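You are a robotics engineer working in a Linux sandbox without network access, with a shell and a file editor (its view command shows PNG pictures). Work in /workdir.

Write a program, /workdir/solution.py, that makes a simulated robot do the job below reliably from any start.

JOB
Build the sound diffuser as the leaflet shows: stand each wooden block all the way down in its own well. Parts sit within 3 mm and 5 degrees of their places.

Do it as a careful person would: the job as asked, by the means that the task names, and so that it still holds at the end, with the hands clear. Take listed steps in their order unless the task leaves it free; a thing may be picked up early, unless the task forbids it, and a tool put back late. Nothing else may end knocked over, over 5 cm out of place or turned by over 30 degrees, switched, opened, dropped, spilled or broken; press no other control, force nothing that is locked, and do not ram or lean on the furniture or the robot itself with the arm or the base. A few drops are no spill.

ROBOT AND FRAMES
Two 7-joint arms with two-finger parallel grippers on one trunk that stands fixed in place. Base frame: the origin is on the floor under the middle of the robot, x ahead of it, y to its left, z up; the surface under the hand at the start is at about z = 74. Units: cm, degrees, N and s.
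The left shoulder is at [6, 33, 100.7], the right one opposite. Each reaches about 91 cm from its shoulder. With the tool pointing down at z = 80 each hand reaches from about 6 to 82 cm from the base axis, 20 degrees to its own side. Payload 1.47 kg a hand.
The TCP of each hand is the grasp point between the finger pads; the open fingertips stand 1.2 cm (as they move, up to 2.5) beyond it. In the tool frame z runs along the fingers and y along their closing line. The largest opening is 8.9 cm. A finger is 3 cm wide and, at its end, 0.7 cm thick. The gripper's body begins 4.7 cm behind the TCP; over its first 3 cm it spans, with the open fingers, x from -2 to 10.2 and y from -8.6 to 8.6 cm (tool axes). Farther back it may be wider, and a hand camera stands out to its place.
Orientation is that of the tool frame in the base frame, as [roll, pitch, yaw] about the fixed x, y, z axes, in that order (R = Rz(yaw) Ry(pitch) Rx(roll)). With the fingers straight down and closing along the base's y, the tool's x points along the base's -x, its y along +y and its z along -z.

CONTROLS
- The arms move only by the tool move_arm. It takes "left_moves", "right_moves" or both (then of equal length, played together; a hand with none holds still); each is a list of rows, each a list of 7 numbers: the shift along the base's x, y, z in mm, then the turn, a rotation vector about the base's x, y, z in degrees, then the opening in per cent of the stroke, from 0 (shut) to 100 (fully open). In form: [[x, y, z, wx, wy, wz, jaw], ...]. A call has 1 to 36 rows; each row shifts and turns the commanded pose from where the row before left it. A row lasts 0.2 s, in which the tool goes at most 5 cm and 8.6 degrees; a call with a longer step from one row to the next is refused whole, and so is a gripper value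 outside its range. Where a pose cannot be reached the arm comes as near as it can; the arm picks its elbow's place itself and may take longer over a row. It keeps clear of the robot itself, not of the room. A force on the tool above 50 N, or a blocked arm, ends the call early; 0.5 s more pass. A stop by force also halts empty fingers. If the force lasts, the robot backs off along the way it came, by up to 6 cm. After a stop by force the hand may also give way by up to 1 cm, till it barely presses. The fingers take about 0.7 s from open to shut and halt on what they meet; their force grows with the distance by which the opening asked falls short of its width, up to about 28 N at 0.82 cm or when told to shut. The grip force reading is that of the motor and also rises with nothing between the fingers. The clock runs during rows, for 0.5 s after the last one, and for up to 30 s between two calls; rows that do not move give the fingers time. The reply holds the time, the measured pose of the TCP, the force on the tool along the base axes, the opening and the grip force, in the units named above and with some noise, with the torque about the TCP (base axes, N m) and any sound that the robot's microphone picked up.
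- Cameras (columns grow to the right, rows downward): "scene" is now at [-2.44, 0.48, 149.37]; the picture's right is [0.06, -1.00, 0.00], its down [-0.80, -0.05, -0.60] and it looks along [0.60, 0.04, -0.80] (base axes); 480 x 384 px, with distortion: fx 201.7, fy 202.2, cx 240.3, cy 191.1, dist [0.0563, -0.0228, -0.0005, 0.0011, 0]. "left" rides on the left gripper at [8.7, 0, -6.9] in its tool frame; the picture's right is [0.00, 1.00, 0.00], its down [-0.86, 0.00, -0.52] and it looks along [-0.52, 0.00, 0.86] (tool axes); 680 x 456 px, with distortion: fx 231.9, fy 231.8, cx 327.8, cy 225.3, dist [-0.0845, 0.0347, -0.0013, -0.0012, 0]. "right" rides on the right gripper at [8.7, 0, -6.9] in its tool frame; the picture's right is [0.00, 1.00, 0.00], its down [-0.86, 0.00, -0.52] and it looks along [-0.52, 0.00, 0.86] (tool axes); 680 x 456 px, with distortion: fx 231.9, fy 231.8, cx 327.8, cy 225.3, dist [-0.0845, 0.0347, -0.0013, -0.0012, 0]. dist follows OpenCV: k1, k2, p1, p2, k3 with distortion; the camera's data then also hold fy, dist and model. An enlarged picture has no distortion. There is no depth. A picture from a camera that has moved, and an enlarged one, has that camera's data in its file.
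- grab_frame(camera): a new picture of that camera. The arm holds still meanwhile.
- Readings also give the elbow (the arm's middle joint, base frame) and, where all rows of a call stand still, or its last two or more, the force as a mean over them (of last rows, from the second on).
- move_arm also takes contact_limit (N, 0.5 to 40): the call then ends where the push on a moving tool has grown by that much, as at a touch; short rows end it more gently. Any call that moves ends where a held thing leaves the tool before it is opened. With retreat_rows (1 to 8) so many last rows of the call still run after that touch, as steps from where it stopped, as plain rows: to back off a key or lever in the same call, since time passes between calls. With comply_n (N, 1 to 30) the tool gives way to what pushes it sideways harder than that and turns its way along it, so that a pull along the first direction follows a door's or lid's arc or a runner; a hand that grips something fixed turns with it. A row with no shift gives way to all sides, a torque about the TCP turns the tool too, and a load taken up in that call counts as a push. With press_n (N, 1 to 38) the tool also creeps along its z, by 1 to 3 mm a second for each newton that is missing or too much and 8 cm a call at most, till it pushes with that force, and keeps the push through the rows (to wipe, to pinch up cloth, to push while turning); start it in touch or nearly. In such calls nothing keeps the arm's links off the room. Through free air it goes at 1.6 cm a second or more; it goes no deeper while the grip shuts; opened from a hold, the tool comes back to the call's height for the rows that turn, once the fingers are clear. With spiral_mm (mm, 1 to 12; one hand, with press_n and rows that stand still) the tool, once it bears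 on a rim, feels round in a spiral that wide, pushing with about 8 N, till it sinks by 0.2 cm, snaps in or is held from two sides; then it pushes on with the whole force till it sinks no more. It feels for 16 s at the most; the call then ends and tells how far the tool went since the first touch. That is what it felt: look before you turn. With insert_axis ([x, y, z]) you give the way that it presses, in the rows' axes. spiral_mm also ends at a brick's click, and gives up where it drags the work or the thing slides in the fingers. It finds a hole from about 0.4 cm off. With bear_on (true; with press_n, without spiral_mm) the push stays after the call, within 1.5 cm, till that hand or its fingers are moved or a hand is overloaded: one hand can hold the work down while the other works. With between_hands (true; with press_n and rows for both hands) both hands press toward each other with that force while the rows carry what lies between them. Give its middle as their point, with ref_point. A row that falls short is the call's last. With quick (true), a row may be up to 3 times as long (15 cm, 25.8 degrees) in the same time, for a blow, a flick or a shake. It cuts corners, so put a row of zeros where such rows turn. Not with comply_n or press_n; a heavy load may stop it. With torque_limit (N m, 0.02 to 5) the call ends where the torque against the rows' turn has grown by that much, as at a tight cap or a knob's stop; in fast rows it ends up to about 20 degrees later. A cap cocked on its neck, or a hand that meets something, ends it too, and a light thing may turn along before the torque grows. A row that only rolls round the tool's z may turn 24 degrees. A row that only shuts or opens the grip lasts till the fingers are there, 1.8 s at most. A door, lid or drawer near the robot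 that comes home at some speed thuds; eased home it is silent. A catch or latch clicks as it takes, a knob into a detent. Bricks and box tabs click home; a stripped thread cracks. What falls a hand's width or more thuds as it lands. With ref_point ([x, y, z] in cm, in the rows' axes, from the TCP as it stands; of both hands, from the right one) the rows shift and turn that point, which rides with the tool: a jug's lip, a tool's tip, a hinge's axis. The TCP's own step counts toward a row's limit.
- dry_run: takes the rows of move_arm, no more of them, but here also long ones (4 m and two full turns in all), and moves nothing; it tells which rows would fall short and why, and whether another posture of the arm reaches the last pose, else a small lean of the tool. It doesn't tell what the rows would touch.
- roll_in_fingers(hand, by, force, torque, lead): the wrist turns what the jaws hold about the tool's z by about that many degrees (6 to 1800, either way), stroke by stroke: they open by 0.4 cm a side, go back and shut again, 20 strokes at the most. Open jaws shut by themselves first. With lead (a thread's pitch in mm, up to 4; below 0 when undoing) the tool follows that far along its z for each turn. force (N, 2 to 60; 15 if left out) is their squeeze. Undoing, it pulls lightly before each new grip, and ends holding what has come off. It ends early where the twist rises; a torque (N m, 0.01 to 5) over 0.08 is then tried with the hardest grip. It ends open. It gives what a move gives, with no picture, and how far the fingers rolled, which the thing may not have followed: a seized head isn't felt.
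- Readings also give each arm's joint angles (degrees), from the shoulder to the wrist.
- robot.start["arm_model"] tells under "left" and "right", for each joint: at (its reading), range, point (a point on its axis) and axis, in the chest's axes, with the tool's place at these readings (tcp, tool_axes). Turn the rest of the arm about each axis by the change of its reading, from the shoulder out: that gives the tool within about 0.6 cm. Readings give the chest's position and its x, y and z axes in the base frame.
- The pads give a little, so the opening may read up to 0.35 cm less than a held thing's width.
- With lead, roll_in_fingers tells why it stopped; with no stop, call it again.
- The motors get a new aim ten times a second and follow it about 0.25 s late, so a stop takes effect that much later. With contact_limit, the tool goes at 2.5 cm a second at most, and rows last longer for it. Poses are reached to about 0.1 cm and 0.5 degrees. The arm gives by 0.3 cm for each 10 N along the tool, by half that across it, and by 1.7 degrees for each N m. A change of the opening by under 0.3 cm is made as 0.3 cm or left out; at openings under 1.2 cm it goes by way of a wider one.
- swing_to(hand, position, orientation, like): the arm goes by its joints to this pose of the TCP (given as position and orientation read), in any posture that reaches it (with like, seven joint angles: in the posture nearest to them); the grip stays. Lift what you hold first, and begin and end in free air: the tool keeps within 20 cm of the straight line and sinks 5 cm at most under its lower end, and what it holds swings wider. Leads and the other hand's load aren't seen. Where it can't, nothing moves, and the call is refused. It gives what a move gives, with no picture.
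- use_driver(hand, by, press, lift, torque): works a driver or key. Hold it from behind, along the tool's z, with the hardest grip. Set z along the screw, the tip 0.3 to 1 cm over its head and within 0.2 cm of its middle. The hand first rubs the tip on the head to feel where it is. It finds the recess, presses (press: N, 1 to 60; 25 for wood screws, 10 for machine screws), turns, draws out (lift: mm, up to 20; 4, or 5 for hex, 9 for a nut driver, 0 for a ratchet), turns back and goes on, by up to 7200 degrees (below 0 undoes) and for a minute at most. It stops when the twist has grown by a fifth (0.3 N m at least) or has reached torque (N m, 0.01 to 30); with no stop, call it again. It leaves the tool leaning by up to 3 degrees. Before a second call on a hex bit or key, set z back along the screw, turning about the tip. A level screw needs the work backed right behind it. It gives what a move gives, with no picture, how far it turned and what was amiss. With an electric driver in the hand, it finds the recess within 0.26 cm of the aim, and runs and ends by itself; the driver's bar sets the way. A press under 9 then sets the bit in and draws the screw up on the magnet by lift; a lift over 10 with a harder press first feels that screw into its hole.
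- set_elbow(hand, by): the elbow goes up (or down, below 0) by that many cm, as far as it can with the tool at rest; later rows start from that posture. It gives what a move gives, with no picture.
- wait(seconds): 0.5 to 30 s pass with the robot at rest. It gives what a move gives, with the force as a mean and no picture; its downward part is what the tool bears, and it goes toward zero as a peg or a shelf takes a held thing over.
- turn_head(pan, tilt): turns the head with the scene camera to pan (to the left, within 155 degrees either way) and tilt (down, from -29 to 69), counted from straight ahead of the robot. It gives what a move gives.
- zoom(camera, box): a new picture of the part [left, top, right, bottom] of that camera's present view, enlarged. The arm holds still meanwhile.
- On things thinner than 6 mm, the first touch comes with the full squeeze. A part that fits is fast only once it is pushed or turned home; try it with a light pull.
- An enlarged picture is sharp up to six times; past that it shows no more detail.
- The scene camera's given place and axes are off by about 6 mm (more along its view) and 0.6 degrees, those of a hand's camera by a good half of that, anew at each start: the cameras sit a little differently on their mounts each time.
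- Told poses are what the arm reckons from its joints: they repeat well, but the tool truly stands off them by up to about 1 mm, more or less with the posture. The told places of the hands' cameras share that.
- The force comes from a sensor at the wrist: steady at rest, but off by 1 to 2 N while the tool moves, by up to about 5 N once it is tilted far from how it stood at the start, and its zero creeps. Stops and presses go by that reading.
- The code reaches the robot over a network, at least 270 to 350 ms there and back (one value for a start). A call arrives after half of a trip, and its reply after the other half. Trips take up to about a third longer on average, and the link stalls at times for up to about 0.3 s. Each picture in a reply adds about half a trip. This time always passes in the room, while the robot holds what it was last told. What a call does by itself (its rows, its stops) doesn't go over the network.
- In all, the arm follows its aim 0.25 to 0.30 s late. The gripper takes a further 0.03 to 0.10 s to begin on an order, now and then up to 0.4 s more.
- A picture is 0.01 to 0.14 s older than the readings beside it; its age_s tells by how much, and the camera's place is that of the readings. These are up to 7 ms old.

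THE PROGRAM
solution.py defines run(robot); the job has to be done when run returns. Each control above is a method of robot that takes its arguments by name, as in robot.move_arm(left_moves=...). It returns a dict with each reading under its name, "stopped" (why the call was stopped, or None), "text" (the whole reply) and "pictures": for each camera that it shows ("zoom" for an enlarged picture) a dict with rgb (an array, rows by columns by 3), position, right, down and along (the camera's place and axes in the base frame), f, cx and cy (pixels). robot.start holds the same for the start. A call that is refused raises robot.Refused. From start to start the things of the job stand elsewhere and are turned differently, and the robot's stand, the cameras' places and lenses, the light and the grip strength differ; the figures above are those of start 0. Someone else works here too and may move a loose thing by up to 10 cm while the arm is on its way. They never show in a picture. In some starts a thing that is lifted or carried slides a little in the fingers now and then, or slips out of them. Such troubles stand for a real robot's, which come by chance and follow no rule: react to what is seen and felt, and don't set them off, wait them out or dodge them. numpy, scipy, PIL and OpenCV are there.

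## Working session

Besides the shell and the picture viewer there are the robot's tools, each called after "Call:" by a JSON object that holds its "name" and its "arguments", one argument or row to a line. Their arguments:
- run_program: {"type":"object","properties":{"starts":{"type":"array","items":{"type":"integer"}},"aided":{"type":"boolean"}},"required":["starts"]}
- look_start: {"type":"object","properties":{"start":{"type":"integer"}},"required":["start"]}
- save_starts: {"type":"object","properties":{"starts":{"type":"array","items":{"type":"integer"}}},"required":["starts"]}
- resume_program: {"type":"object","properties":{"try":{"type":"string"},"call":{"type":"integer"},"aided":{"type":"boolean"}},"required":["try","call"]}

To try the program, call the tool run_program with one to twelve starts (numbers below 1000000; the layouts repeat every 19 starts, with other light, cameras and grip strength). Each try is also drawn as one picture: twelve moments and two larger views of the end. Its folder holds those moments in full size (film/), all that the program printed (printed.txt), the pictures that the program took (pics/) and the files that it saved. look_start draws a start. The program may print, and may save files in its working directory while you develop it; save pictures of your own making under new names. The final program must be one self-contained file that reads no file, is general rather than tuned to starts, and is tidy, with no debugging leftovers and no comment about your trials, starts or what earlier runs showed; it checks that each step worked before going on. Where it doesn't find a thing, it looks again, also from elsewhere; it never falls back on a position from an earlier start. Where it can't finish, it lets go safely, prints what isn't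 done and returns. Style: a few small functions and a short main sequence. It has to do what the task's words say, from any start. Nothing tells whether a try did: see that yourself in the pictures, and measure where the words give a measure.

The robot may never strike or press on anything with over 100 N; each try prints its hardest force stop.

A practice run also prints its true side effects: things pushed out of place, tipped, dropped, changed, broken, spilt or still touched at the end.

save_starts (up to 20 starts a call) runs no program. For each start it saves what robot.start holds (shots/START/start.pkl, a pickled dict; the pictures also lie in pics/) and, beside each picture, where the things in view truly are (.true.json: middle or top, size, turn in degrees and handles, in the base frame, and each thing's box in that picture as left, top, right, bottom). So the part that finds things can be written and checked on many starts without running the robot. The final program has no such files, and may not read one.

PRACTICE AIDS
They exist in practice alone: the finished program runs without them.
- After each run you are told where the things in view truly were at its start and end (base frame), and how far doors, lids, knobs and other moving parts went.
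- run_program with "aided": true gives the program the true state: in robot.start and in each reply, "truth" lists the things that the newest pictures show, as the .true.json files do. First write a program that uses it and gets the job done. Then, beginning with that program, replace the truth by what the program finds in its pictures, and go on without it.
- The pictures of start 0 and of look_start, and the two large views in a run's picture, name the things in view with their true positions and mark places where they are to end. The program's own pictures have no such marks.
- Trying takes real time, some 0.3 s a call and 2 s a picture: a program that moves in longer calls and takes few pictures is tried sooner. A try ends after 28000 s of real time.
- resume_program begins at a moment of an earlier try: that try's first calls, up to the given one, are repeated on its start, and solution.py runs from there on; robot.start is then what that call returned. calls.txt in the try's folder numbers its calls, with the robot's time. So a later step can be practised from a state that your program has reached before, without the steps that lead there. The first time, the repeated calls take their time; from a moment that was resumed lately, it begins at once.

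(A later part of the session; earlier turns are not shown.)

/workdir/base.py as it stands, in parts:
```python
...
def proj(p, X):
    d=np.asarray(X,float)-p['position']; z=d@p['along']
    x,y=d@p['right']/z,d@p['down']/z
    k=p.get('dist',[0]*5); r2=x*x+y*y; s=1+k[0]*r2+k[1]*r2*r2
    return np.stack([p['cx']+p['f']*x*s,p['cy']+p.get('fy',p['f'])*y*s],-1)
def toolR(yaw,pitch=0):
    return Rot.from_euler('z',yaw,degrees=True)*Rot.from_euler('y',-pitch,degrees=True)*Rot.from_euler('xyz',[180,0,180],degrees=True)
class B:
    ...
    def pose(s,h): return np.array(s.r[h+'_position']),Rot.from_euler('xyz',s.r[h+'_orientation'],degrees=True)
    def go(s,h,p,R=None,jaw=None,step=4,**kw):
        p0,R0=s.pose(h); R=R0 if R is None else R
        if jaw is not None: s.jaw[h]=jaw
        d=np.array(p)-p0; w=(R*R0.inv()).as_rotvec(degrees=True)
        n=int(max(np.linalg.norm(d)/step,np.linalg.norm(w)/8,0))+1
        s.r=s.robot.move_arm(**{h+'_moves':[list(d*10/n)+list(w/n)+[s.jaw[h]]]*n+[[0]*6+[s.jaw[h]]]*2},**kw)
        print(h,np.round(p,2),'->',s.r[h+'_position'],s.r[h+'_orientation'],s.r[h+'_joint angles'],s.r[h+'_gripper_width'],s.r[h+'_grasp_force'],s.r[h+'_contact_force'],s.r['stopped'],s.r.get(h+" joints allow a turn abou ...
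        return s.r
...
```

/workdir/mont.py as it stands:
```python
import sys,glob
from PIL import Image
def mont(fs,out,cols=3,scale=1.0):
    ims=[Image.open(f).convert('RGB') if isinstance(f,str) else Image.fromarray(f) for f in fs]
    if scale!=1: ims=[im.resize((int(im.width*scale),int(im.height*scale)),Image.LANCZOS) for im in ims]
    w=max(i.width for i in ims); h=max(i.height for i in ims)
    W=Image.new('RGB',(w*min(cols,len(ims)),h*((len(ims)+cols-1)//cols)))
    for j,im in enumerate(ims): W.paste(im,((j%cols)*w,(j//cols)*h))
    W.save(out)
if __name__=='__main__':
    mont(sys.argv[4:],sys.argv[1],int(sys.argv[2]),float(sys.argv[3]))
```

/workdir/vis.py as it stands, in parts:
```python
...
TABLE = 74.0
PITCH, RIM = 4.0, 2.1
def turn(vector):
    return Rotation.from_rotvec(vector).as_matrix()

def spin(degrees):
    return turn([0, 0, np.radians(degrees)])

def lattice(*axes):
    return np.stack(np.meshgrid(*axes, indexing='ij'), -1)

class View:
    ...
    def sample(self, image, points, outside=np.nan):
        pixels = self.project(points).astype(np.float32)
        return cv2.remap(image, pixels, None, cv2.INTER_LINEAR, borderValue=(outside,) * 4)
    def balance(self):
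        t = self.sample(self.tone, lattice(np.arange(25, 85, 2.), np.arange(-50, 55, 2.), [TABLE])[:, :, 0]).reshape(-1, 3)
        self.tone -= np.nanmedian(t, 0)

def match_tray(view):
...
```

```bash
cd /workdir; sed -i 's/np.arange(30, 90, step), np.arange(-30, 35, step)/np.arange(25, 95, step), np.arange(-45, 50, step)/' vis.py; cat > t4.py <<'EOF'
from vis import *
import pickle,time
from scipy.ndimage import gaussian_filter1d
def walls(pitch=4.0):
    seg=[((4*i-8,4*j-8,0),(1,0,0)) for i in range(5) for j in range(5)]+[((4*i-6,4*j-10,0),(0,1,0)) for i in range(4) for j in range(6)]
    P=np.array([s[0] for s in seg],float); N=np.array([s[1] for s in seg],float)
    return P,N
def ridge(view,P,N,reach):
    A=np.cross(N,[0,0,1.]); d=0.02; s=np.arange(-reach-.3,reach+.3,d); t=np.linspace(-1.2,1.2,13)
    X=P[:,None,None]+N[:,None,None]*s[None,:,None,None]+A[:,None,None]*t[None,None,:,None]
    T=view.sample(view.tone,X.reshape(len(P),-1,3)).reshape(len(P),len(s),len(t),3).mean(2)
    g=gaussian_filter1d(T[...,2],1.5,axis=1,order=1)/d
    k=6
    up,dn=np.roll(g,k,1),-np.roll(g,-k,1)
    r=np.sqrt(np.maximum(up,0)*np.maximum(dn,0)); r[:,:15]=0; r[:,-15:]=0
    r=gaussian_filter1d(np.nan_to_num(r),1.5,axis=1)
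    i=r.argmax(1); q=r.max(1)
    wood=(T[np.arange(len(P)),i,1]>0.2)
    return P+N*s[i][:,None],q*wood,T[...,2],s
def calibrate(views,tools,tray,verbose=True,freep=True):
    P,N=walls(); mount0=[(v.position.copy(),v.axes.copy()) for v in views]
    def apply(x):
        for v,(p,a),R in zip(views,mount0,tools):
            v.position=p+R@x[:3]; v.axes=R@turn(x[3:6])@R.T@a
        return P*(1+x[10])@spin(x[9]).T+x[6:9],N@spin(x[9]).T
    x=np.r_[np.zeros(6),tray[1:3],TABLE+RIM,tray[3],0]
    for reach in (1.5,0.8,0.3,0.2):
        W,M=apply(x); obs=[]
        for v in views:
            F,q,T,s=ridge(v,W,M,reach); rays=(F-v.position)@v.axes; obs.append((rays,q>0.3*np.median(q)))
        def res(x):
            W,M=apply(x); out=[]
            for v,(rays,ok) in zip(views,obs):
                d=rays@v.axes.T; hit=v.position+d*((x[8]-v.position[2])/d[:,2])[:,None]
                out.append(((hit-W)*M).sum(1)*ok/0.03)
            return np.r_[np.concatenate(out),x[:3]/.4,x[3:6]/.01,(x[8]-TABLE-RIM)/.1,x[10]/(.02 if freep else 1e-6)]
        r=least_squares(res,x,loss='soft_l1',x_scale=[1,1,1,.03,.03,.03,1,1,1,2,.05]); x=r.x
    e=res(x)[:-8].reshape(len(views),-1)*.03
    if verbose: print(x[:3].round(2),np.degrees(x[3:6]).round(2),x[6:].round(3),'rms',e.std(1).round(3),'n',[int(o[1].sum()) for o in obs], 'mx',e[:,:25].mean(1).round(3),'my',e[:,25:].mean(1).round(3))
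    return x,e,T,s
if __name__=='__main__':
    L=pickle.load(open('runs/006_start0/log.pkl','rb'))
    for h in ('left','right'):
      for fp in (True,False):
        T=[l for l in L if l[0]=='tray' and l[1]==h]
        views=[View(l[2]) for l in T]; tools=[Rotation.from_euler('xyz',l[3][h+'_orientation'],degrees=True).as_matrix() for l in T]
        for v in views:
            t=v.tone.reshape(-1,3); v.tone-=np.median(t[t[:,1]<np.percentile(t[:,1],30)],0)
        x,e,TT,s=calibrate(views,tools,match_tray(views[0]),freep=fp)
    print((e[0]*10).round(1)); print((e[2]*10).round(1))
    print(s[::2].round(2)); print(TT[[2,12,22,27,40],::2].round(2))
EOF
python3 t4.py
```

```text
[-0.27 -0.09  0.13] [-0.21 -0.02 -0.03] [ 5.7966e+01  6.0710e+00  7.6114e+01 -6.9000e-02 -4.0000e-03] rms [0.02  0.019 0.019 0.016] n [46, 45, 49, 48] mx [-0.016  0.005  0.005  0.005] my [-0.006  0.02  -0.009 -0.002]
[-0.24 -0.09  0.04] [-0.19 -0.02 -0.03] [ 5.7967e+01  6.0830e+00  7.6108e+01 -6.2000e-02 -0.0000e+00] rms [0.02  0.019 0.019 0.016] n [46, 45, 49, 48] mx [-0.016  0.005  0.005  0.005] my [-0.007  0.02  -0.009 -0.002]
[-0.44 -0.45  0.61] [ 0.24 -0.01  0.13] [ 5.8009e+01  5.9720e+00  7.6111e+01 -1.7300e-01 -2.0000e-03] rms [0.017 0.025 0.021 0.02 ] n [49, 48, 44, 45] mx [ 0.003 -0.011  0.015 -0.009] my [-0.003 -0.007 -0.002  0.01 ]
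[-0.43 -0.45  0.56] [ 0.24 -0.01  0.13] [58.008  5.978 76.11  -0.175 -0.   ] rms [0.017 0.025 0.022 0.02 ] n [49, 48, 44, 45] mx [ 0.003 -0.011  0.016 -0.01 ] my [-0.003 -0.007 -0.002  0.01 ]
[ 0.2 -0.   0.   0.4  0.6 -0.   0.2  0.2  0.2  0.2 -0.  -0.  -0.2 -0.2
 -0.2 -0.  -0.2 -0.  -0.2 -0.2 -0.  -0.   0.2 -0.  -0.1 -0.  -0.  -0.2
 -0.2 -0.2 -0.  -0.   0.2 -0.2 -0.2 -0.  -0.   0.2 -0.  -0.  -0.2 -0.
  0.2 -0.  -0.  -0.  -0.  -0.   0.2]
[-0.6 -0.2  0.  -0.  -0.  -0.2  0.   0.2  0.2  0.4  0.   0.2  0.2  0.2
  0.2  0.2  0.4  0.4  0.4  0.2  0.2  0.4  0.4  0.4  0.4 -0.2 -0.2 -0.
 -0.   0.   0.  -0.2 -0.2 -0.  -0.   0.2  0.   0.  -0.2 -0.2 -0.   0.2
  0.  -0.  -0.2 -0.   0.2  0.4  0. ]
[-0.5  -0.46 -0.42 -0.38 -0.34 -0.3  -0.26 -0.22 -0.18 -0.14 -0.1  -0.06
 -0.02  0.02  0.06  0.1   0.14  0.18  0.22  0.26  0.3   0.34  0.38  0.42
  0.46]
[[-0.07 -0.08 -0.08 -0.1  -0.18 -0.35 -0.53 -0.61 -0.41 -0.13  0.04  0.16
   0.15  0.1  -0.03 -0.19 -0.39 -0.64 -0.89 -0.99 -1.01 -0.95 -0.88 -0.75
  -0.6 ]
 [-0.15 -0.17 -0.19 -0.21 -0.25 -0.29 -0.32 -0.3  -0.22 -0.11 -0.01  0.06
   0.1   0.09  0.03 -0.08 -0.2  -0.31 -0.37 -0.36 -0.31 -0.25 -0.2  -0.17
  -0.15]
 [-0.56 -0.64 -0.68 -0.69 -0.67 -0.63 -0.54 -0.42 -0.28 -0.15 -0.05  0.02
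   0.06  0.07  0.07  0.05  0.03  0.02  0.02  0.02  0.03  0.03  0.03  0.04
   0.04]
 [-0.98 -1.06 -1.15 -1.22 -1.26 -1.24 -1.14 -0.92 -0.64 -0.39 -0.19 -0.04
   0.08  0.15  0.17  0.14  0.1   0.06  0.03  0.03  0.03  0.03  0.03  0.03
   0.04]
 [-1.35 -1.37 -1.37 -1.35 -1.29 -1.16 -0.94 -0.69 -0.47 -0.29 -0.15 -0.06
   0.02  0.06  0.08  0.07  0.05  0.02 -0.   -0.01 -0.01 -0.01 -0.    0.
   0.01]]
```

```bash
cd /workdir; python3 - <<'EOF'
import pickle
for i in range(19):
    s=pickle.load(open(f'shots/{i}/start.pkl','rb')); print(i,s['left_position'],s['left_joint angles'],s['right_position'],s['right_joint angles'],s['head pan, tilt'])
EOF
cat base.py vis.py > solution.py; cat >> solution.py <<'EOF'
import io,contextlib
def run(robot):
    b=B(robot); truth={}
    def note(r):
        for t in r.get('truth') or []: truth[(t['name'],tuple(np.round(t['centre'][:2],0)))]=t
    def grab(c,tag):
        r=robot.grab_frame(camera=c); note(r); b.log.append((tag,c,r['pictures'][c],{k:v for k,v in b.r.items() if k!='pictures'})); return r['pictures'][c]
    def zoom(c,p,X,tag):
        u=proj(p,X); H,W=p['rgb'].shape[:2]
        r=robot.zoom(camera=c,box=[int(x) for x in (max(u[:,0].min(),0),max(u[:,1].min(),0),min(u[:,0].max(),W),min(u[:,1].max(),H))]); note(r)
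        b.log.append((tag,c,r['pictures']['zoom'],{k:v for k,v in b.r.items() if k!='pictures'}))
    def cube(c,h): return (np.array(c)+lattice(*[[-1,1]]*3)*h).reshape(-1,3)
    def park(h,s):
        b.r=robot.swing_to(hand=h,position=[28,50*s,114],orientation=[180,0,0],like=[-35,-45,0,120,0,100,-35])
        print('park',b.r[h+'_joint angles'])
    f=io.StringIO()
    try:
      with contextlib.redirect_stdout(f):
        park('left',1); park('right',-1)
        robot.turn_head(pan=0,tilt=48)
        p=grab('scene','scene'); zoom('scene',p,cube([58,0,74],[32,45,1]),'scenez')
        v=View(b.log[-1][2]); v.balance(); _,tx,ty,_=match_tray(v)
        zoom('scene',p,cube([tx+31,ty,87],[7,30,14]),'leaf')
        for h,s in (('left',1),('right',-1)):
            for x,y,yaw in ((66,28,180),(62,45,270),(62,18,90),(42,28,40)):
                if yaw==90: b.go(h,[62,30*s,112],toolR(180*s))
                b.go(h,[x,y*s,112],toolR(yaw*s)); grab(h,'survey')
            for yaw in (30,120,210,300):
                b.go(h,[tx-2,ty+2*s,96],toolR(yaw*s)); zoom(h,grab(h,'cal0'),cube([tx,ty,76],[10,12,0]),'tray')
            b.go(h,[tx-2,ty+2*s,96],toolR(180))
            park(h,s)
        blocks=[t for t in truth.values() if 'block' in t['name']]
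        for col in ('white','orange','teal','brown'):
            def room(t): return min(np.hypot(*(np.array(t['centre'])-o['centre'])[:2]) for o in blocks if o is not t)
            def far(t): return np.hypot(t['centre'][0]-6,abs(t['centre'][1])-33)
            c=[t for t in blocks if col in t['name'] and far(t)<62 and room(t)>9.5]
            if not c: continue
            t=max(c,key=room); x,y,z=t['centre']; H=t['size'][2]; s=1 if y>0 else -1; h='left' if s>0 else 'right'
            yaw=(t['yaw']+45)%90+135; zg=74+H+2.47-1.5
            b.go(h,[x,y,100],toolR(yaw),jaw=60); b.go(h,[x,y,zg+8]); grab(h,'pre '+col)
            b.go(h,[x,y,zg],step=2); grab(h,'at '+col); b.go(h,[x,y,zg],jaw=0); b.go(h,[x,y,zg+12]); p=grab(h,'lift '+col)
            X=cube([x,y,74+H/2+12],[3,3,H/2+1]); zoom(h,p,X,'held '+col)
            b.go(h,[tx-2,ty+4*s,zg+12],toolR(180)); b.go(h,[tx-2,ty+4*s,zg+3.5]); zoom(h,p,X,'over '+col)
            b.go(h,[tx-2,ty+4*s,zg+12]); b.go(h,[x,y,zg+12],toolR(yaw)); b.go(h,[x,y,zg+1.5]); b.go(h,[x,y,zg-.2],step=.3,contact_limit=4)
            b.go(h,b.pose(h)[0],jaw=60); b.go(h,[x,y,100]); park(h,s)
    finally:
        open('out.txt','w').write(f.getvalue())
        pickle.dump((b.log,list(truth.values())),open('log.pkl','wb'))
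EOF
```

```text
0 [40.66, 22.05, 107.74] [36.8, -23.3, -15.4, 120.7, -6.1, 81.9, -156.6] [41.99, -19.58, 106.74] [81.2, -30.3, -46.9, 118.2, -21.9, 84.0, -139.0] [3.6, 52.9]
1 [45.13, 26.62, 104.73] [70.4, -27.5, -49.5, 119.4, -20.9, 79.9, -151.9] [42.53, -18.33, 107.9] [82.7, -27.4, -47.5, 114.7, -20.0, 84.8, -139.5] [9.9, 54.6]
2 [37.91, 9.63, 107.12] [43.3, -16.3, -6.1, 116.5, -1.7, 79.7, -142.3] [43.08, -23.67, 103.76] [91.6, -44.1, -56.2, 121.7, -35.4, 87.2, -133.4] [1.1, 49.1]
3 [43.88, 14.63, 104.81] [40.3, -11.7, -13.1, 115.7, -2.6, 75.7, -151.9] [40.7, -21.98, 104.18] [78.2, -36.0, -46.2, 125.3, -25.4, 82.2, -138.3] [-2.1, 53.5]
4 [40.42, 22.59, 103.21] [37.0, -24.5, -16.8, 128.8, -7.1, 74.8, -156.4] [44.13, -13.86, 103.27] [83.4, -16.7, -50.2, 116.6, -13.3, 74.7, -142.1] [10.7, 52.4]
5 [37.25, 12.19, 107.76] [60.9, -21.9, -22.1, 118.7, -8.0, 81.9, -138.3] [58.03, -31.12, 101.31] [115.7, -41.7, -88.9, 96.4, -41.8, 85.9, -149.2] [-1.9, 51.6]
6 [45.49, 28.0, 103.8] [65.4, -25.5, -48.3, 120.6, -19.1, 77.7, -155.6] [45.42, -8.8, 101.5] [27.3, -2.8, 4.2, 112.2, 0.2, 70.7, -148.6] [11.2, 42.6]
7 [44.4, 12.83, 104.65] [60.2, -10.3, -29.8, 113.4, -5.2, 75.6, -148.0] [39.7, -23.74, 106.98] [76.4, -39.1, -43.3, 122.8, -25.6, 88.0, -138.8] [-6.0, 51.8]
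8 [50.16, 20.07, 98.88] [15.5, -2.6, 0.8, 116.3, 0.1, 66.4, -163.8] [36.23, -14.89, 109.04] [58.4, -26.4, -21.0, 120.0, -9.2, 85.0, -139.7] [11.6, 51.4]
9 [43.97, 14.42, 99.42] [39.8, -10.2, -12.9, 123.1, -2.4, 66.8, -151.9] [42.88, -17.21, 100.32] [82.6, -24.6, -51.3, 125.1, -20.0, 71.9, -139.8] [0.3, 50.9]
10 [43.65, 15.39, 101.21] [39.7, -12.1, -13.4, 122.0, -3.0, 69.9, -152.4] [47.35, -24.73, 101.66] [67.6, -17.7, -50.1, 119.9, -14.2, 72.2, -156.7] [4.2, 45.5]
11 [37.83, 10.04, 108.6] [43.3, -16.8, -6.3, 114.5, -1.8, 82.2, -142.6] [42.01, -19.33, 108.84] [81.4, -29.2, -46.0, 114.4, -20.7, 86.9, -139.7] [-0.8, 51.8]
12 [41.45, 20.45, 104.05] [38.3, -20.9, -15.9, 124.8, -5.8, 75.5, -155.3] [37.23, -12.08, 106.89] [62.3, -22.2, -23.2, 120.1, -8.7, 80.4, -137.9] [11.8, 44.4]
13 [43.06, 17.08, 101.09] [39.1, -14.7, -14.3, 124.5, -3.8, 69.8, -153.4] [43.0, -17.25, 99.77] [82.5, -24.2, -51.7, 125.7, -19.9, 70.9, -139.8] [6.6, 52.1]
14 [42.63, 18.06, 106.41] [39.0, -16.9, -14.4, 117.7, -4.2, 78.7, -154.0] [37.84, -10.07, 107.64] [49.2, -17.1, -11.4, 116.1, -3.4, 80.8, -141.1] [4.4, 52.9]
15 [47.36, 24.66, 101.94] [87.9, -30.0, -63.3, 118.5, -27.2, 77.5, -145.8] [44.57, -12.61, 104.6] [46.7, -8.8, -17.4, 113.0, -2.7, 75.4, -149.8] [12.0, 52.8]
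16 [41.92, 33.13, 103.73] [67.6, -42.3, -49.6, 126.1, -31.0, 85.3, -150.5] [44.4, -12.97, 104.02] [55.3, -10.0, -25.5, 114.5, -4.4, 74.5, -148.7] [5.4, 55.2]
17 [46.72, 20.81, 100.19] [79.5, -18.9, -56.2, 121.2, -16.6, 70.3, -149.5] [44.77, -11.4, 101.41] [32.6, -6.4, -3.3, 116.1, -0.4, 70.3, -150.6] [5.6, 53.2]
18 [46.1, 4.06, 102.07] [25.1, 3.2, 11.1, 104.3, -0.6, 72.5, -143.7] [53.74, -37.89, 100.61] [-103.3, -22.9, 86.4, 108.8, 23.8, 74.1, 155.9] [-3.3, 50.5]
```

Call:
{"name": "run_program", "arguments": {
  "starts": [20,21,22,23,24,25,26,27,28,29],
  "aided": true
}}

```text
start 20: the program ran to its end; ended at 194 s after 109 calls; force stops 0; side effects: none; picture: runs/008_start20/film.png
truly, at the start (base frame, cm): white diffuser block middle [78.2, -21.1, 75.5], turned -58.0 degrees; white diffuser block middle [73.0, 14.9, 75.5], turned -128.0 degrees; white diffuser block middle [40.1, 34.8, 75.5], turned 165.0 degrees; white diffuser block middle [64.9, 46.8, 75.5], turned 60.0 degrees; white diffuser block middle [62.6, -6.6, 75.5], turned -173.0 degrees; orange diffuser block middle [45.6, -19.9, 76.7], turned -28.0 degrees; orange diffuser block middle [52.8, -23.1, 76.7], turned 71.0 degrees; orange diffuser block middle [73.7, -14.0, 76.7], turned -103.0 degrees; orange diffuser block middle [68.2, 25.8, 76.7], turned -56.0 degrees; orange diffuser block middle [75.2, 25.0, 76.7], turned 96.0 degrees; teal diffuser block middle [53.8, 42.8, 78.0], turned -59.0 degrees; teal diffuser block middle [65.6, -21.3, 78.0], turned -40.0 degrees; teal diffuser block middle [35.0, -19.2, 78.0], turned 126.0 degrees; teal diffuser block middle [42.6, 14.8, 78.0], turned -2.0 degrees; brown diffuser block middle [46.6, -0.5, 79.2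], turned -95.0 degrees; brown diffuser block middle [47.0, 24.4, 79.2], turned 54.0 degrees
truly, at the end (base frame, cm): white diffuser block middle [78.2, -21.1, 75.5], turned -58.0 degrees; white diffuser block middle [73.0, 14.9, 75.5], turned -128.0 degrees; white diffuser block middle [40.0, 34.8, 75.5], turned 165.0 degrees; white diffuser block middle [64.9, 46.8, 75.5], turned 60.0 degrees; white diffuser block middle [62.6, -6.6, 75.5], turned -173.0 degrees; orange diffuser block middle [45.6, -19.9, 76.7], turned -28.0 degrees; orange diffuser block middle [52.8, -23.1, 76.7], turned 71.0 degrees; orange diffuser block middle [73.7, -14.0, 76.7], turned -103.0 degrees; orange diffuser block middle [68.2, 25.8, 76.7], turned -56.0 degrees; orange diffuser block middle [75.2, 25.0, 76.7], turned 96.0 degrees; teal diffuser block middle [53.8, 42.8, 78.0], turned -59.0 degrees; teal diffuser block middle [65.6, -21.3, 78.0], turned -40.0 degrees; teal diffuser block middle [35.0, -19.2, 78.0], turned 126.0 degrees; teal diffuser block middle [42.6, 14.8, 78.0], turned -2.0 degrees; brown diffuser block middle [46.6, -0.3, 79.2], turned -95.0 degrees; brown diffuser block middle [47.0, 24.4, 79.2], turned 54.0 degrees

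start 21: the program ran to its end; ended at 215 s after 109 calls; force stops 0; side effects: none; picture: runs/008_start21/film.png
truly, at the start (base frame, cm): white diffuser block middle [41.4, -26.7, 75.5], turned 173.0 degrees; white diffuser block middle [67.2, 31.7, 75.5], turned 177.0 degrees; white diffuser block middle [50.5, 1.7, 75.5], turned -176.0 degrees; white diffuser block middle [79.6, 19.1, 75.5], turned 100.0 degrees; white diffuser block middle [62.6, -27.5, 75.5], turned -16.0 degrees; orange diffuser block middle [68.5, -36.5, 76.7], turned -119.0 degrees; orange diffuser block middle [52.9, -20.6, 76.7], turned 27.0 degrees; orange diffuser block middle [69.9, -18.2, 76.7], turned -174.0 degrees; orange diffuser block middle [62.2, 46.9, 76.7], turned 94.0 degrees; orange diffuser block middle [78.3, 6.3, 76.7], turned 45.0 degrees; teal diffuser block middle [57.3, 29.5, 78.0], turned -32.0 degrees; teal diffuser block middle [72.8, -28.5, 78.0], turned -119.0 degrees; teal diffuser block middle [85.0, -34.1, 78.0], turned -146.0 degrees; teal diffuser block middle [48.1, 9.7, 78.0], turned 133.0 degrees; brown diffuser block middle [78.0, -21.4, 79.2], turned -97.0 degrees; brown diffuser block middle [69.2, 20.4, 79.2], turned -122.0 degrees
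truly, at the end (base frame, cm): white diffuser block middle [41.4, -26.7, 75.5], turned 173.0 degrees; white diffuser block middle [67.2, 31.7, 75.5], turned 177.0 degrees; white diffuser block middle [50.5, 1.7, 75.5], turned -176.0 degrees; white diffuser block middle [79.6, 19.1, 75.5], turned 100.0 degrees; white diffuser block middle [62.6, -27.5, 75.5], turned -16.0 degrees; orange diffuser block middle [68.5, -36.5, 76.7], turned -119.0 degrees; orange diffuser block middle [52.9, -20.6, 76.7], turned 27.0 degrees; orange diffuser block middle [69.9, -18.2, 76.7], turned -174.0 degrees; orange diffuser block middle [62.2, 46.9, 76.7], turned 94.0 degrees; orange diffuser block middle [78.3, 6.3, 76.7], turned 45.0 degrees; teal diffuser block middle [57.4, 29.5, 78.0], turned -32.0 degrees; teal diffuser block middle [72.8, -28.5, 78.0], turned -119.0 degrees; teal diffuser block middle [85.0, -34.1, 78.0], turned -146.0 degrees; teal diffuser block middle [48.1, 9.7, 78.0], turned 133.0 degrees; brown diffuser block middle [78.0, -21.4, 79.2], turned -97.0 degrees; brown diffuser block middle [69.2, 20.4, 79.2], turned -122.0 degrees

start 22: the program ran to its end; ended at 200 s after 109 calls; force stops 0; side effects: none; picture: runs/008_start22/film.png
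truly, at the start (base frame, cm): white diffuser block middle [45.2, -20.6, 75.5], turned 105.0 degrees; white diffuser block middle [44.5, 16.1, 75.5], turned 134.0 degrees; white diffuser block middle [35.1, 18.9, 75.5], turned 4.0 degrees; white diffuser block middle [33.6, 31.8, 75.5], turned 104.0 degrees; white diffuser block middle [44.1, -11.8, 75.5], turned 8.0 degrees; orange diffuser block middle [64.3, -33.8, 76.7], turned 131.0 degrees; orange diffuser block middle [62.6, -43.0, 76.7], turned 39.0 degrees; orange diffuser block middle [37.7, -22.1, 76.7], turned -33.0 degrees; orange diffuser block middle [53.7, 29.7, 76.7], turned -60.0 degrees; orange diffuser block middle [56.1, 38.4, 76.7], turned -9.0 degrees; teal diffuser block middle [64.5, 23.5, 78.0], turned 51.0 degrees; teal diffuser block middle [76.7, -27.3, 78.0], turned 94.0 degrees; teal diffuser block middle [52.4, -16.2, 78.0], turned -30.0 degrees; teal diffuser block middle [38.7, -3.0, 78.0], turned 13.0 degrees; brown diffuser block middle [45.4, -36.0, 79.2], turned -178.0 degrees; brown diffuser block middle [74.3, 13.7, 79.2], turned -43.0 degrees
truly, at the end (base frame, cm): white diffuser block middle [45.2, -20.6, 75.5], turned 105.0 degrees; white diffuser block middle [44.5, 16.1, 75.5], turned 134.0 degrees; white diffuser block middle [35.1, 18.9, 75.5], turned 4.0 degrees; white diffuser block middle [33.6, 31.8, 75.5], turned 104.0 degrees; white diffuser block middle [44.1, -11.8, 75.5], turned 8.0 degrees; orange diffuser block middle [64.3, -33.8, 76.7], turned 131.0 degrees; orange diffuser block middle [62.6, -43.0, 76.7], turned 39.0 degrees; orange diffuser block middle [37.7, -22.1, 76.7], turned -33.0 degrees; orange diffuser block middle [53.7, 29.7, 76.7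], turned -60.0 degrees; orange diffuser block middle [56.1, 38.4, 76.7], turned -9.0 degrees; teal diffuser block middle [64.5, 23.5, 78.0], turned 51.0 degrees; teal diffuser block middle [76.7, -27.3, 78.0], turned 94.0 degrees; teal diffuser block middle [52.4, -16.2, 78.0], turned -30.0 degrees; teal diffuser block middle [38.7, -3.0, 78.0], turned 13.0 degrees; brown diffuser block middle [45.3, -35.9, 79.2], turned -178.0 degrees; brown diffuser block middle [74.3, 13.7, 79.2], turned -43.0 degrees

start 23: the program ran to its end; ended at 228 s after 128 calls; force stops 0; side effects: none; picture: runs/008_start23/film.png
truly, at the start (base frame, cm): white diffuser block middle [43.5, 3.9, 75.5], turned 37.0 degrees; white diffuser block middle [47.9, 38.6, 75.5], turned 112.0 degrees; white diffuser block middle [80.3, 29.4, 75.5], turned 154.0 degrees; white diffuser block middle [37.3, 50.9, 75.5], turned 147.0 degrees; white diffuser block middle [40.6, 14.8, 75.5], turned 66.0 degrees; orange diffuser block middle [52.0, -29.8, 76.7], turned 175.0 degrees; orange diffuser block middle [46.6, -18.2, 76.7], turned -177.0 degrees; orange diffuser block middle [75.5, 8.5, 76.7], turned 173.0 degrees; orange diffuser block middle [71.8, -0.9, 76.7], turned 166.0 degrees; orange diffuser block middle [75.5, 37.0, 76.7], turned 39.0 degrees; teal diffuser block middle [31.1, 23.0, 78.0], turned -76.0 degrees; teal diffuser block middle [56.5, -12.4, 78.0], turned 46.0 degrees; teal diffuser block middle [67.0, -14.0, 78.0], turned 172.0 degrees; teal diffuser block middle [77.3, 50.5, 78.0], turned -172.0 degrees; brown diffuser block middle [69.4, -27.7, 79.2], turned 47.0 degrees; brown diffuser block middle [53.6, 29.7, 79.2], turned 8.0 degrees
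truly, at the end (base frame, cm): white diffuser block middle [43.5, 3.9, 75.5], turned 37.0 degrees; white diffuser block middle [47.9, 38.6, 75.5], turned 112.0 degrees; white diffuser block middle [80.3, 29.4, 75.5], turned 154.0 degrees; white diffuser block middle [37.3, 50.9, 75.5], turned 147.0 degrees; white diffuser block middle [40.6, 14.8, 75.5], turned 66.0 degrees; orange diffuser block middle [52.1, -29.8, 76.7], turned 175.0 degrees; orange diffuser block middle [46.6, -18.2, 76.7], turned -177.0 degrees; orange diffuser block middle [75.5, 8.5, 76.7], turned 173.0 degrees; orange diffuser block middle [71.8, -0.9, 76.7], turned 166.0 degrees; orange diffuser block middle [75.5, 37.0, 76.7], turned 39.0 degrees; teal diffuser block middle [31.0, 23.0, 78.0], turned -76.0 degrees; teal diffuser block middle [56.5, -12.4, 78.0], turned 46.0 degrees; teal diffuser block middle [67.0, -14.0, 78.0], turned 172.0 degrees; teal diffuser block middle [77.3, 50.5, 78.0], turned -172.0 degrees; brown diffuser block middle [69.4, -27.7, 79.2], turned 47.0 degrees; brown diffuser block middle [53.6, 29.8, 79.2], turned 8.0 degrees

start 24: the program ran to its end; ended at 234 s after 128 calls; force stops 0; side effects: none; picture: runs/008_start24/film.png
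truly, at the start (base frame, cm): white diffuser block middle [70.8, -18.7, 75.5], turned -164.0 degrees; white diffuser block middle [63.9, 7.4, 75.5], turned 169.0 degrees; white diffuser block middle [70.3, -12.3, 75.5], turned 44.0 degrees; white diffuser block middle [45.0, 11.6, 75.5], turned 56.0 degrees; white diffuser block middle [73.5, -31.5, 75.5], turned -177.0 degrees; orange diffuser block middle [38.8, -37.3, 76.7], turned -163.0 degrees; orange diffuser block middle [68.8, -45.2, 76.7], turned 59.0 degrees; orange diffuser block middle [55.9, -34.7, 76.7], turned 8.0 degrees; orange diffuser block middle [49.8, 23.1, 76.7], turned -137.0 degrees; orange diffuser block middle [74.4, 28.1, 76.7], turned 3.0 degrees; teal diffuser block middle [70.1, 1.3, 78.0], turned 56.0 degrees; teal diffuser block middle [42.9, -5.7, 78.0], turned -116.0 degrees; teal diffuser block middle [64.2, -31.1, 78.0], turned -25.0 degrees; teal diffuser block middle [56.4, 8.8, 78.0], turned -173.0 degrees; brown diffuser block middle [77.2, -50.0, 79.2], turned -55.0 degrees; brown diffuser block middle [61.6, 31.4, 79.2], turned 154.0 degrees
truly, at the end (base frame, cm): white diffuser block middle [70.8, -18.7, 75.5], turned -164.0 degrees; white diffuser block middle [63.9, 7.4, 75.5], turned 169.0 degrees; white diffuser block middle [70.3, -12.3, 75.5], turned 44.0 degrees; white diffuser block middle [45.2, 11.5, 75.5], turned 56.0 degrees; white diffuser block middle [73.5, -31.5, 75.5], turned -177.0 degrees; orange diffuser block middle [38.9, -37.3, 76.7], turned -163.0 degrees; orange diffuser block middle [68.8, -45.2, 76.7], turned 59.0 degrees; orange diffuser block middle [55.9, -34.7, 76.7], turned 8.0 degrees; orange diffuser block middle [49.8, 23.1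, 76.7], turned -137.0 degrees; orange diffuser block middle [74.4, 28.1, 76.7], turned 3.0 degrees; teal diffuser block middle [70.1, 1.3, 78.0], turned 56.0 degrees; teal diffuser block middle [42.9, -5.7, 78.0], turned -116.0 degrees; teal diffuser block middle [64.2, -31.1, 78.0], turned -25.0 degrees; teal diffuser block middle [56.4, 8.8, 78.0], turned -173.0 degrees; brown diffuser block middle [77.2, -50.0, 79.2], turned -55.0 degrees; brown diffuser block middle [61.6, 31.4, 79.2], turned 154.0 degrees

start 25: the program ran to its end; ended at 202 s after 109 calls; force stops 0; side effects: none; picture: runs/008_start25/film.png
truly, at the start (base frame, cm): white diffuser block middle [60.5, -25.0, 75.5], turned -125.0 degrees; white diffuser block middle [59.1, 52.9, 75.5], turned -154.0 degrees; white diffuser block middle [59.0, 28.8, 75.5], turned -179.0 degrees; white diffuser block middle [74.7, 17.5, 75.5], turned 169.0 degrees; white diffuser block middle [51.4, -2.5, 75.5], turned -15.0 degrees; orange diffuser block middle [58.8, -12.6, 76.7], turned -113.0 degrees; orange diffuser block middle [50.7, -21.3, 76.7], turned -49.0 degrees; orange diffuser block middle [46.4, 14.3, 76.7], turned -8.0 degrees; orange diffuser block middle [85.2, 38.0, 76.7], turned -44.0 degrees; orange diffuser block middle [55.2, 43.4, 76.7], turned -52.0 degrees; teal diffuser block middle [46.5, 29.4, 78.0], turned 25.0 degrees; teal diffuser block middle [76.1, -3.6, 78.0], turned -65.0 degrees; teal diffuser block middle [75.8, 6.3, 78.0], turned 178.0 degrees; teal diffuser block middle [69.4, 33.0, 78.0], turned 4.0 degrees; brown diffuser block middle [45.7, -12.4, 79.2], turned 31.0 degrees; brown diffuser block middle [49.0, 38.0, 79.2], turned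 -103.0 degrees
truly, at the end (base frame, cm): white diffuser block middle [60.5, -25.0, 75.5], turned -125.0 degrees; white diffuser block middle [59.1, 52.9, 75.5], turned -154.0 degrees; white diffuser block middle [59.0, 28.8, 75.5], turned -179.0 degrees; white diffuser block middle [74.7, 17.5, 75.5], turned 169.0 degrees; white diffuser block middle [51.5, -2.5, 75.5], turned -15.0 degrees; orange diffuser block middle [58.8, -12.6, 76.7], turned -113.0 degrees; orange diffuser block middle [50.7, -21.3, 76.7], turned -49.0 degrees; orange diffuser block middle [43.2, 15.8, 76.7], turned -77.0 degrees; orange diffuser block middle [85.2, 38.0, 76.7], turned -44.0 degrees; orange diffuser block middle [55.2, 43.4, 76.7], turned -52.0 degrees; teal diffuser block middle [46.5, 29.4, 78.0], turned 25.0 degrees; teal diffuser block middle [76.1, -3.6, 78.0], turned -65.0 degrees; teal diffuser block middle [75.8, 6.3, 78.0], turned 178.0 degrees; teal diffuser block middle [69.4, 33.0, 78.0], turned 4.0 degrees; brown diffuser block middle [42.6, 6.4, 75.8], turned 85.0 degrees; brown diffuser block middle [49.0, 38.0, 79.2], turned -103.0 degrees

start 26: the program ran to its end; ended at 238 s after 128 calls; force stops 0; side effects: none; picture: runs/008_start26/film.png
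truly, at the start (base frame, cm): white diffuser block middle [40.7, -37.0, 75.5], turned -131.0 degrees; white diffuser block middle [41.4, 2.2, 75.5], turned -41.0 degrees; white diffuser block middle [60.8, 31.1, 75.5], turned 142.0 degrees; white diffuser block middle [59.6, 17.5, 75.5], turned 161.0 degrees; white diffuser block middle [75.8, -9.4, 75.5], turned 13.0 degrees; orange diffuser block middle [51.7, -37.8, 76.7], turned 38.0 degrees; orange diffuser block middle [69.5, -25.5, 76.7], turned -110.0 degrees; orange diffuser block middle [57.7, -24.7, 76.7], turned -84.0 degrees; orange diffuser block middle [44.4, -11.3, 76.7], turned 21.0 degrees; orange diffuser block middle [48.7, 34.7, 76.7], turned -17.0 degrees; teal diffuser block middle [71.4, 0.9, 78.0], turned 86.0 degrees; teal diffuser block middle [76.5, -29.7, 78.0], turned -10.0 degrees; teal diffuser block middle [47.6, -26.0, 78.0], turned -116.0 degrees; teal diffuser block middle [72.1, 15.0, 78.0], turned -143.0 degrees; brown diffuser block middle [80.0, -36.5, 79.2], turned -175.0 degrees; brown diffuser block middle [46.1, 23.2, 79.2], turned 40.0 degrees
truly, at the end (base frame, cm): white diffuser block middle [40.7, -37.0, 75.5], turned -131.0 degrees; white diffuser block middle [41.4, 2.3, 75.5], turned -41.0 degrees; white diffuser block middle [60.8, 31.1, 75.5], turned 142.0 degrees; white diffuser block middle [59.6, 17.5, 75.5], turned 161.0 degrees; white diffuser block middle [75.8, -9.4, 75.5], turned 13.0 degrees; orange diffuser block middle [51.7, -37.8, 76.7], turned 38.0 degrees; orange diffuser block middle [69.5, -25.5, 76.7], turned -110.0 degrees; orange diffuser block middle [57.7, -24.7, 76.7], turned -84.0 degrees; orange diffuser block middle [44.5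, -11.3, 76.7], turned 21.0 degrees; orange diffuser block middle [48.7, 34.7, 76.7], turned -17.0 degrees; teal diffuser block middle [71.4, 0.9, 78.0], turned 86.0 degrees; teal diffuser block middle [76.5, -29.7, 78.0], turned -10.0 degrees; teal diffuser block middle [47.5, -26.1, 78.0], turned -116.0 degrees; teal diffuser block middle [72.1, 15.0, 78.0], turned -143.0 degrees; brown diffuser block middle [80.0, -36.5, 79.2], turned -175.0 degrees; brown diffuser block middle [46.1, 23.1, 79.2], turned 40.0 degrees

start 27: the program ran to its end; ended at 198 s after 109 calls; force stops 1, the hardest at 50 N; side effects: none; picture: runs/008_start27/film.png
truly, at the start (base frame, cm): white diffuser block middle [70.6, -9.4, 75.5], turned -49.0 degrees; white diffuser block middle [52.8, 38.8, 75.5], turned 121.0 degrees; white diffuser block middle [59.7, 43.3, 75.5], turned -13.0 degrees; white diffuser block middle [38.5, 13.5, 75.5], turned 34.0 degrees; white diffuser block middle [46.4, -4.9, 75.5], turned 133.0 degrees; orange diffuser block middle [69.4, -31.6, 76.7], turned -179.0 degrees; orange diffuser block middle [62.3, -16.2, 76.7], turned -15.0 degrees; orange diffuser block middle [52.8, -12.4, 76.7], turned -160.0 degrees; orange diffuser block middle [39.4, 3.4, 76.7], turned 43.0 degrees; orange diffuser block middle [55.9, 29.9, 76.7], turned 27.0 degrees; teal diffuser block middle [64.1, 57.9, 78.0], turned 178.0 degrees; teal diffuser block middle [52.9, -27.5, 78.0], turned 133.0 degrees; teal diffuser block middle [60.1, -26.0, 78.0], turned 108.0 degrees; teal diffuser block middle [75.8, 38.7, 78.0], turned -129.0 degrees; brown diffuser block middle [61.5, -3.5, 79.2], turned 151.0 degrees; brown diffuser block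 middle [65.8, 24.4, 79.2], turned 86.0 degrees
truly, at the end (base frame, cm): white diffuser block middle [70.6, -9.4, 75.5], turned -49.0 degrees; white diffuser block middle [52.8, 38.8, 75.5], turned 121.0 degrees; white diffuser block middle [59.7, 43.3, 75.5], turned -13.0 degrees; white diffuser block middle [55.0, 16.2, 78.0], turned -67.0 degrees; white diffuser block middle [46.4, -4.9, 75.5], turned 133.0 degrees; orange diffuser block middle [69.4, -31.6, 76.7], turned -179.0 degrees; orange diffuser block middle [62.3, -16.2, 76.7], turned -15.0 degrees; orange diffuser block middle [52.8, -12.4, 76.7], turned -160.0 degrees; orange diffuser block middle [38.2, 2.0, 76.7], turned 44.0 degrees; orange diffuser block middle [55.9, 29.9, 76.7], turned 27.0 degrees; teal diffuser block middle [64.1, 57.9, 78.0], turned 178.0 degrees; teal diffuser block middle [52.9, -27.5, 78.0], turned 133.0 degrees; teal diffuser block middle [60.1, -26.0, 78.0], turned 108.0 degrees; teal diffuser block middle [75.8, 38.7, 78.0], turned -129.0 degrees; brown diffuser block middle [61.5, -3.5, 79.2], turned 151.0 degrees; brown diffuser block middle [65.3, 24.8, 79.2], turned 85.0 degrees

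start 28: the program ran to its end; ended at 198 s after 109 calls; force stops 0; side effects: none; picture: runs/008_start28/film.png
truly, at the start (base frame, cm): white diffuser block middle [58.7, -26.2, 75.5], turned 98.0 degrees; white diffuser block middle [60.8, 25.9, 75.5], turned -94.0 degrees; white diffuser block middle [72.4, 11.2, 75.5], turned -40.0 degrees; white diffuser block middle [75.0, 21.6, 75.5], turned 115.0 degrees; white diffuser block middle [50.9, -18.3, 75.5], turned -164.0 degrees; orange diffuser block middle [76.0, -31.8, 76.7], turned -72.0 degrees; orange diffuser block middle [65.1, -19.7, 76.7], turned 75.0 degrees; orange diffuser block middle [70.2, -0.4, 76.7], turned 127.0 degrees; orange diffuser block middle [81.3, 23.0, 76.7], turned 67.0 degrees; orange diffuser block middle [49.8, 35.9, 76.7], turned 136.0 degrees; teal diffuser block middle [44.9, 24.8, 78.0], turned -81.0 degrees; teal diffuser block middle [39.4, -34.8, 78.0], turned 171.0 degrees; teal diffuser block middle [59.1, -40.1, 78.0], turned -82.0 degrees; teal diffuser block middle [65.0, 18.7, 78.0], turned 82.0 degrees; brown diffuser block middle [48.1, -25.7, 79.2], turned -151.0 degrees; brown diffuser block middle [54.1, 46.4, 79.2], turned 123.0 degrees
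truly, at the end (base frame, cm): white diffuser block middle [58.7, -26.2, 75.5], turned 98.0 degrees; white diffuser block middle [60.8, 25.9, 75.5], turned -94.0 degrees; white diffuser block middle [72.4, 11.2, 75.5], turned -40.0 degrees; white diffuser block middle [75.0, 21.6, 75.5], turned 115.0 degrees; white diffuser block middle [50.9, -18.3, 75.5], turned -164.0 degrees; orange diffuser block middle [76.0, -31.8, 76.7], turned -72.0 degrees; orange diffuser block middle [65.1, -19.7, 76.7], turned 75.0 degrees; orange diffuser block middle [70.2, -0.4, 76.7], turned 127.0 degrees; orange diffuser block middle [81.3, 23.0, 76.7], turned 67.0 degrees; orange diffuser block middle [48.7, 34.6, 76.7], turned 115.0 degrees; teal diffuser block middle [44.9, 24.8, 78.0], turned -81.0 degrees; teal diffuser block middle [39.4, -34.8, 78.0], turned 171.0 degrees; teal diffuser block middle [59.1, -40.1, 78.0], turned -82.0 degrees; teal diffuser block middle [65.0, 18.7, 78.0], turned 82.0 degrees; brown diffuser block middle [48.1, -25.7, 79.2], turned -151.0 degrees; brown diffuser block middle [53.1, 37.3, 75.8], turned -165.0 degrees

start 29: the program ran to its end; ended at 250 s after 128 calls; force stops 0; side effects: none; picture: runs/008_start29/film.png
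truly, at the start (base frame, cm): white diffuser block middle [74.8, -35.3, 75.5], turned 24.0 degrees; white diffuser block middle [72.4, 21.4, 75.5], turned 26.0 degrees; white diffuser block middle [67.7, 30.2, 75.5], turned 160.0 degrees; white diffuser block middle [57.0, 24.8, 75.5], turned 30.0 degrees; white diffuser block middle [48.2, -38.8, 75.5], turned -168.0 degrees; orange diffuser block middle [37.7, -7.3, 76.7], turned 80.0 degrees; orange diffuser block middle [67.2, -30.3, 76.7], turned -10.0 degrees; orange diffuser block middle [72.1, -7.2, 76.7], turned -21.0 degrees; orange diffuser block middle [59.0, 38.9, 76.7], turned 3.0 degrees; orange diffuser block middle [44.2, 2.8, 76.7], turned 111.0 degrees; teal diffuser block middle [62.3, 16.0, 78.0], turned -81.0 degrees; teal diffuser block middle [39.5, -20.8, 78.0], turned 167.0 degrees; teal diffuser block middle [67.2, -17.4, 78.0], turned -120.0 degrees; teal diffuser block middle [45.1, -3.6, 78.0], turned -89.0 degrees; brown diffuser block middle [60.3, -28.0, 79.2], turned 24.0 degrees; brown diffuser block middle [49.0, 44.1, 79.2], turned 150.0 degrees
truly, at the end (base frame, cm): white diffuser block middle [74.8, -35.3, 75.5], turned 24.0 degrees; white diffuser block middle [72.4, 21.4, 75.5], turned 26.0 degrees; white diffuser block middle [67.7, 30.2, 75.5], turned 160.0 degrees; white diffuser block middle [57.0, 24.8, 75.5], turned 30.0 degrees; white diffuser block middle [48.2, -38.7, 75.5], turned -168.0 degrees; orange diffuser block middle [37.7, -7.3, 76.7], turned 80.0 degrees; orange diffuser block middle [67.2, -30.3, 76.7], turned -10.0 degrees; orange diffuser block middle [72.1, -7.2, 76.7], turned -21.0 degrees; orange diffuser block middle [64.1, 37.7, 76.7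], turned 3.0 degrees; orange diffuser block middle [44.2, 2.8, 76.7], turned 111.0 degrees; teal diffuser block middle [62.3, 16.0, 78.0], turned -81.0 degrees; teal diffuser block middle [39.5, -20.8, 78.0], turned 167.0 degrees; teal diffuser block middle [67.2, -17.4, 78.0], turned -120.0 degrees; teal diffuser block middle [45.1, -3.6, 78.0], turned -89.0 degrees; brown diffuser block middle [60.3, -28.0, 79.2], turned 24.0 degrees; brown diffuser block middle [49.1, 44.1, 79.2], turned 150.0 degrees
```

```bash
cd /workdir; for s in 25 27 28; do echo == $s; tail -n +23 runs/008_start$s/out.txt | grep -v '^park' | sed -E 's/\[[-0-9., ]+\] \[[-0-9., ]+\] ([0-9])/ \1/' | awk '{print}' | grep -n -B1 -E 'stopped| 0\.[0-9]+ +[0-9.]+ \[' | cut -c1-260 | head -6; done; grep -h park runs/008_start2[0-4]/out.txt | head -4; python3 - <<'EOF'
from base import *
from mont import mont
ims=[]
for s,tags in ((25,['lift brown','held brown','over brown']),(27,['lift white','held white','over white']),(28,['lift brown','held brown','over brown']),(20,['lift orange','held orange','over orange'])):
    L,T=pickle.load(open(f'runs/008_start{s}/log.pkl','rb'))
    for t in tags:
        x=[l for l in L if l[0]==t]
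        ims.append(x[0][2]['rgb'] if x else np.zeros((9,9,3),np.uint8))
mont(ims,'pics/z.png',3,.66)
for s in range(20,30):
    L,T=pickle.load(open(f'runs/008_start{s}/log.pkl','rb'))
    print(s,len([t for t in T if 'block' in t['name']]),[(t['name'],t['centre'],t['size'],t['yaw'],t['tilt']) for t in T if 'block' not in t['name']])
EOF
```

```text
== 25
24-left [46.4  14.3  81.97] -> [46.38, 14.24, 82.01]  3.6 27.9 [0.0, 0.3, -0.2] None [230.0, -150.0]
25:left [46.4  14.3  80.27] -> [46.44, 14.34, 80.5]  3.6 27.8 [-0.1, 0.4, 0.0] stopped in row 8 (left hand): the force on the tool changed by as much as was asked; the commanded pose now lies on the row's line, as far along as the tool got [230.0, -150.0]
--
34-right [61.75  6.75 88.97] -> [61.73, 6.74, 88.93]  3.6 27.8 [-0.1, 0.2, -0.7] None [140.0, -230.0]
35:right [61.75  6.75 97.47] -> [61.82, 6.72, 97.48]  0.0 20.5 [0.1, 0.2, -0.4] stopped in row 4 (right hand): the held thing left the tool; the commanded pose is now the measured one [140.0, -220.0]
36:right [ 45.7  -12.4   97.47] -> [45.74, -12.41, 97.49]  0.0 20.0 [0.1, 0.4, -0.1] None [180.0, -170.0]
== 27
6-left [38.5  13.5  89.97] -> [38.41, 13.43, 89.89]  3.58 28.0 [0.2, 0.2, -0.7] None [230.0, -160.0]
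7:left [56.5  15.5  89.97] -> [56.66, 15.57, 90.01]  0.0 22.4 [0.1, 0.4, 0.0] stopped in row 7 (left hand): the held thing left the tool; the commanded pose is now the measured one [230.0, -150.0]
8:left [56.5  15.5  81.47] -> [56.52, 15.54, 82.42]  0.0 22.4 [-0.5, -0.2, 1.5] stopped in row 5 (left hand): the force on the tool passed its limit at 50 N (the readings are from after the stop); the commanded pose is now the measured one [230.0, -150.0]
9:left [56.5  15.5  89.97] -> [56.57, 15.49, 90.04]  0.0 22.9 [-0.1, 0.1, -0.2] None [230.0, -150.0]
10:left [38.5  13.5  89.97] -> [38.51, 13.51, 89.96]  0.0 22.8 [0.2, 0.4, 0.1] None [230.0, -160.0]
11:left [38.5  13.5  79.47] -> [38.47, 13.49, 79.45]  0.0 22.6 [0.2, 0.4, 0.1] None [230.0, -150.0]
== 28
11-left [49.8  35.9  81.97] -> [49.78, 35.94, 81.93]  3.59 27.3 [0.3, 0.0, -0.4] None [130.0, -220.0]
12:left [49.8  35.9  80.27] -> [49.82, 35.85, 80.54]  3.59 28.4 [0.2, 0.0, 0.4] stopped in row 8 (left hand): the force on the tool changed by as much as was asked; the commanded pose now lies on the row's line, as far along as the tool got [130.0, -230.0]
--
24-right [ 59.1  -40.1   84.47] -> [59.15, -40.1, 84.47]  3.59 27.6 [-0.3, -0.5, -0.5] None [200.0, -200.0]
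25:right [ 59.1  -40.1   82.77] -> [59.16, -40.1, 83.53]  3.59 27.7 [0.1, -0.2, -0.3] stopped in row 6 (right hand): the force on the tool changed by as much as was asked; the commanded pose now lies on the row's line, as far along as the tool got [230.0, -200
--
park [-27.0, -36.8, -6.5, 120.4, -4.0, 95.9, -32.6]
park [-27.0, -36.6, -6.5, 120.3, -4.1, 96.2, -32.4]
park [-26.8, -36.7, -6.7, 120.3, -3.9, 96.1, -32.5]
park [-26.6, -36.5, -6.9, 120.2, -3.9, 96.2, -32.7]
20 20 []
21 19 []
22 19 []
23 20 []
24 21 []
25 20 []
26 20 []
27 22 []
28 20 []
29 20 []
```

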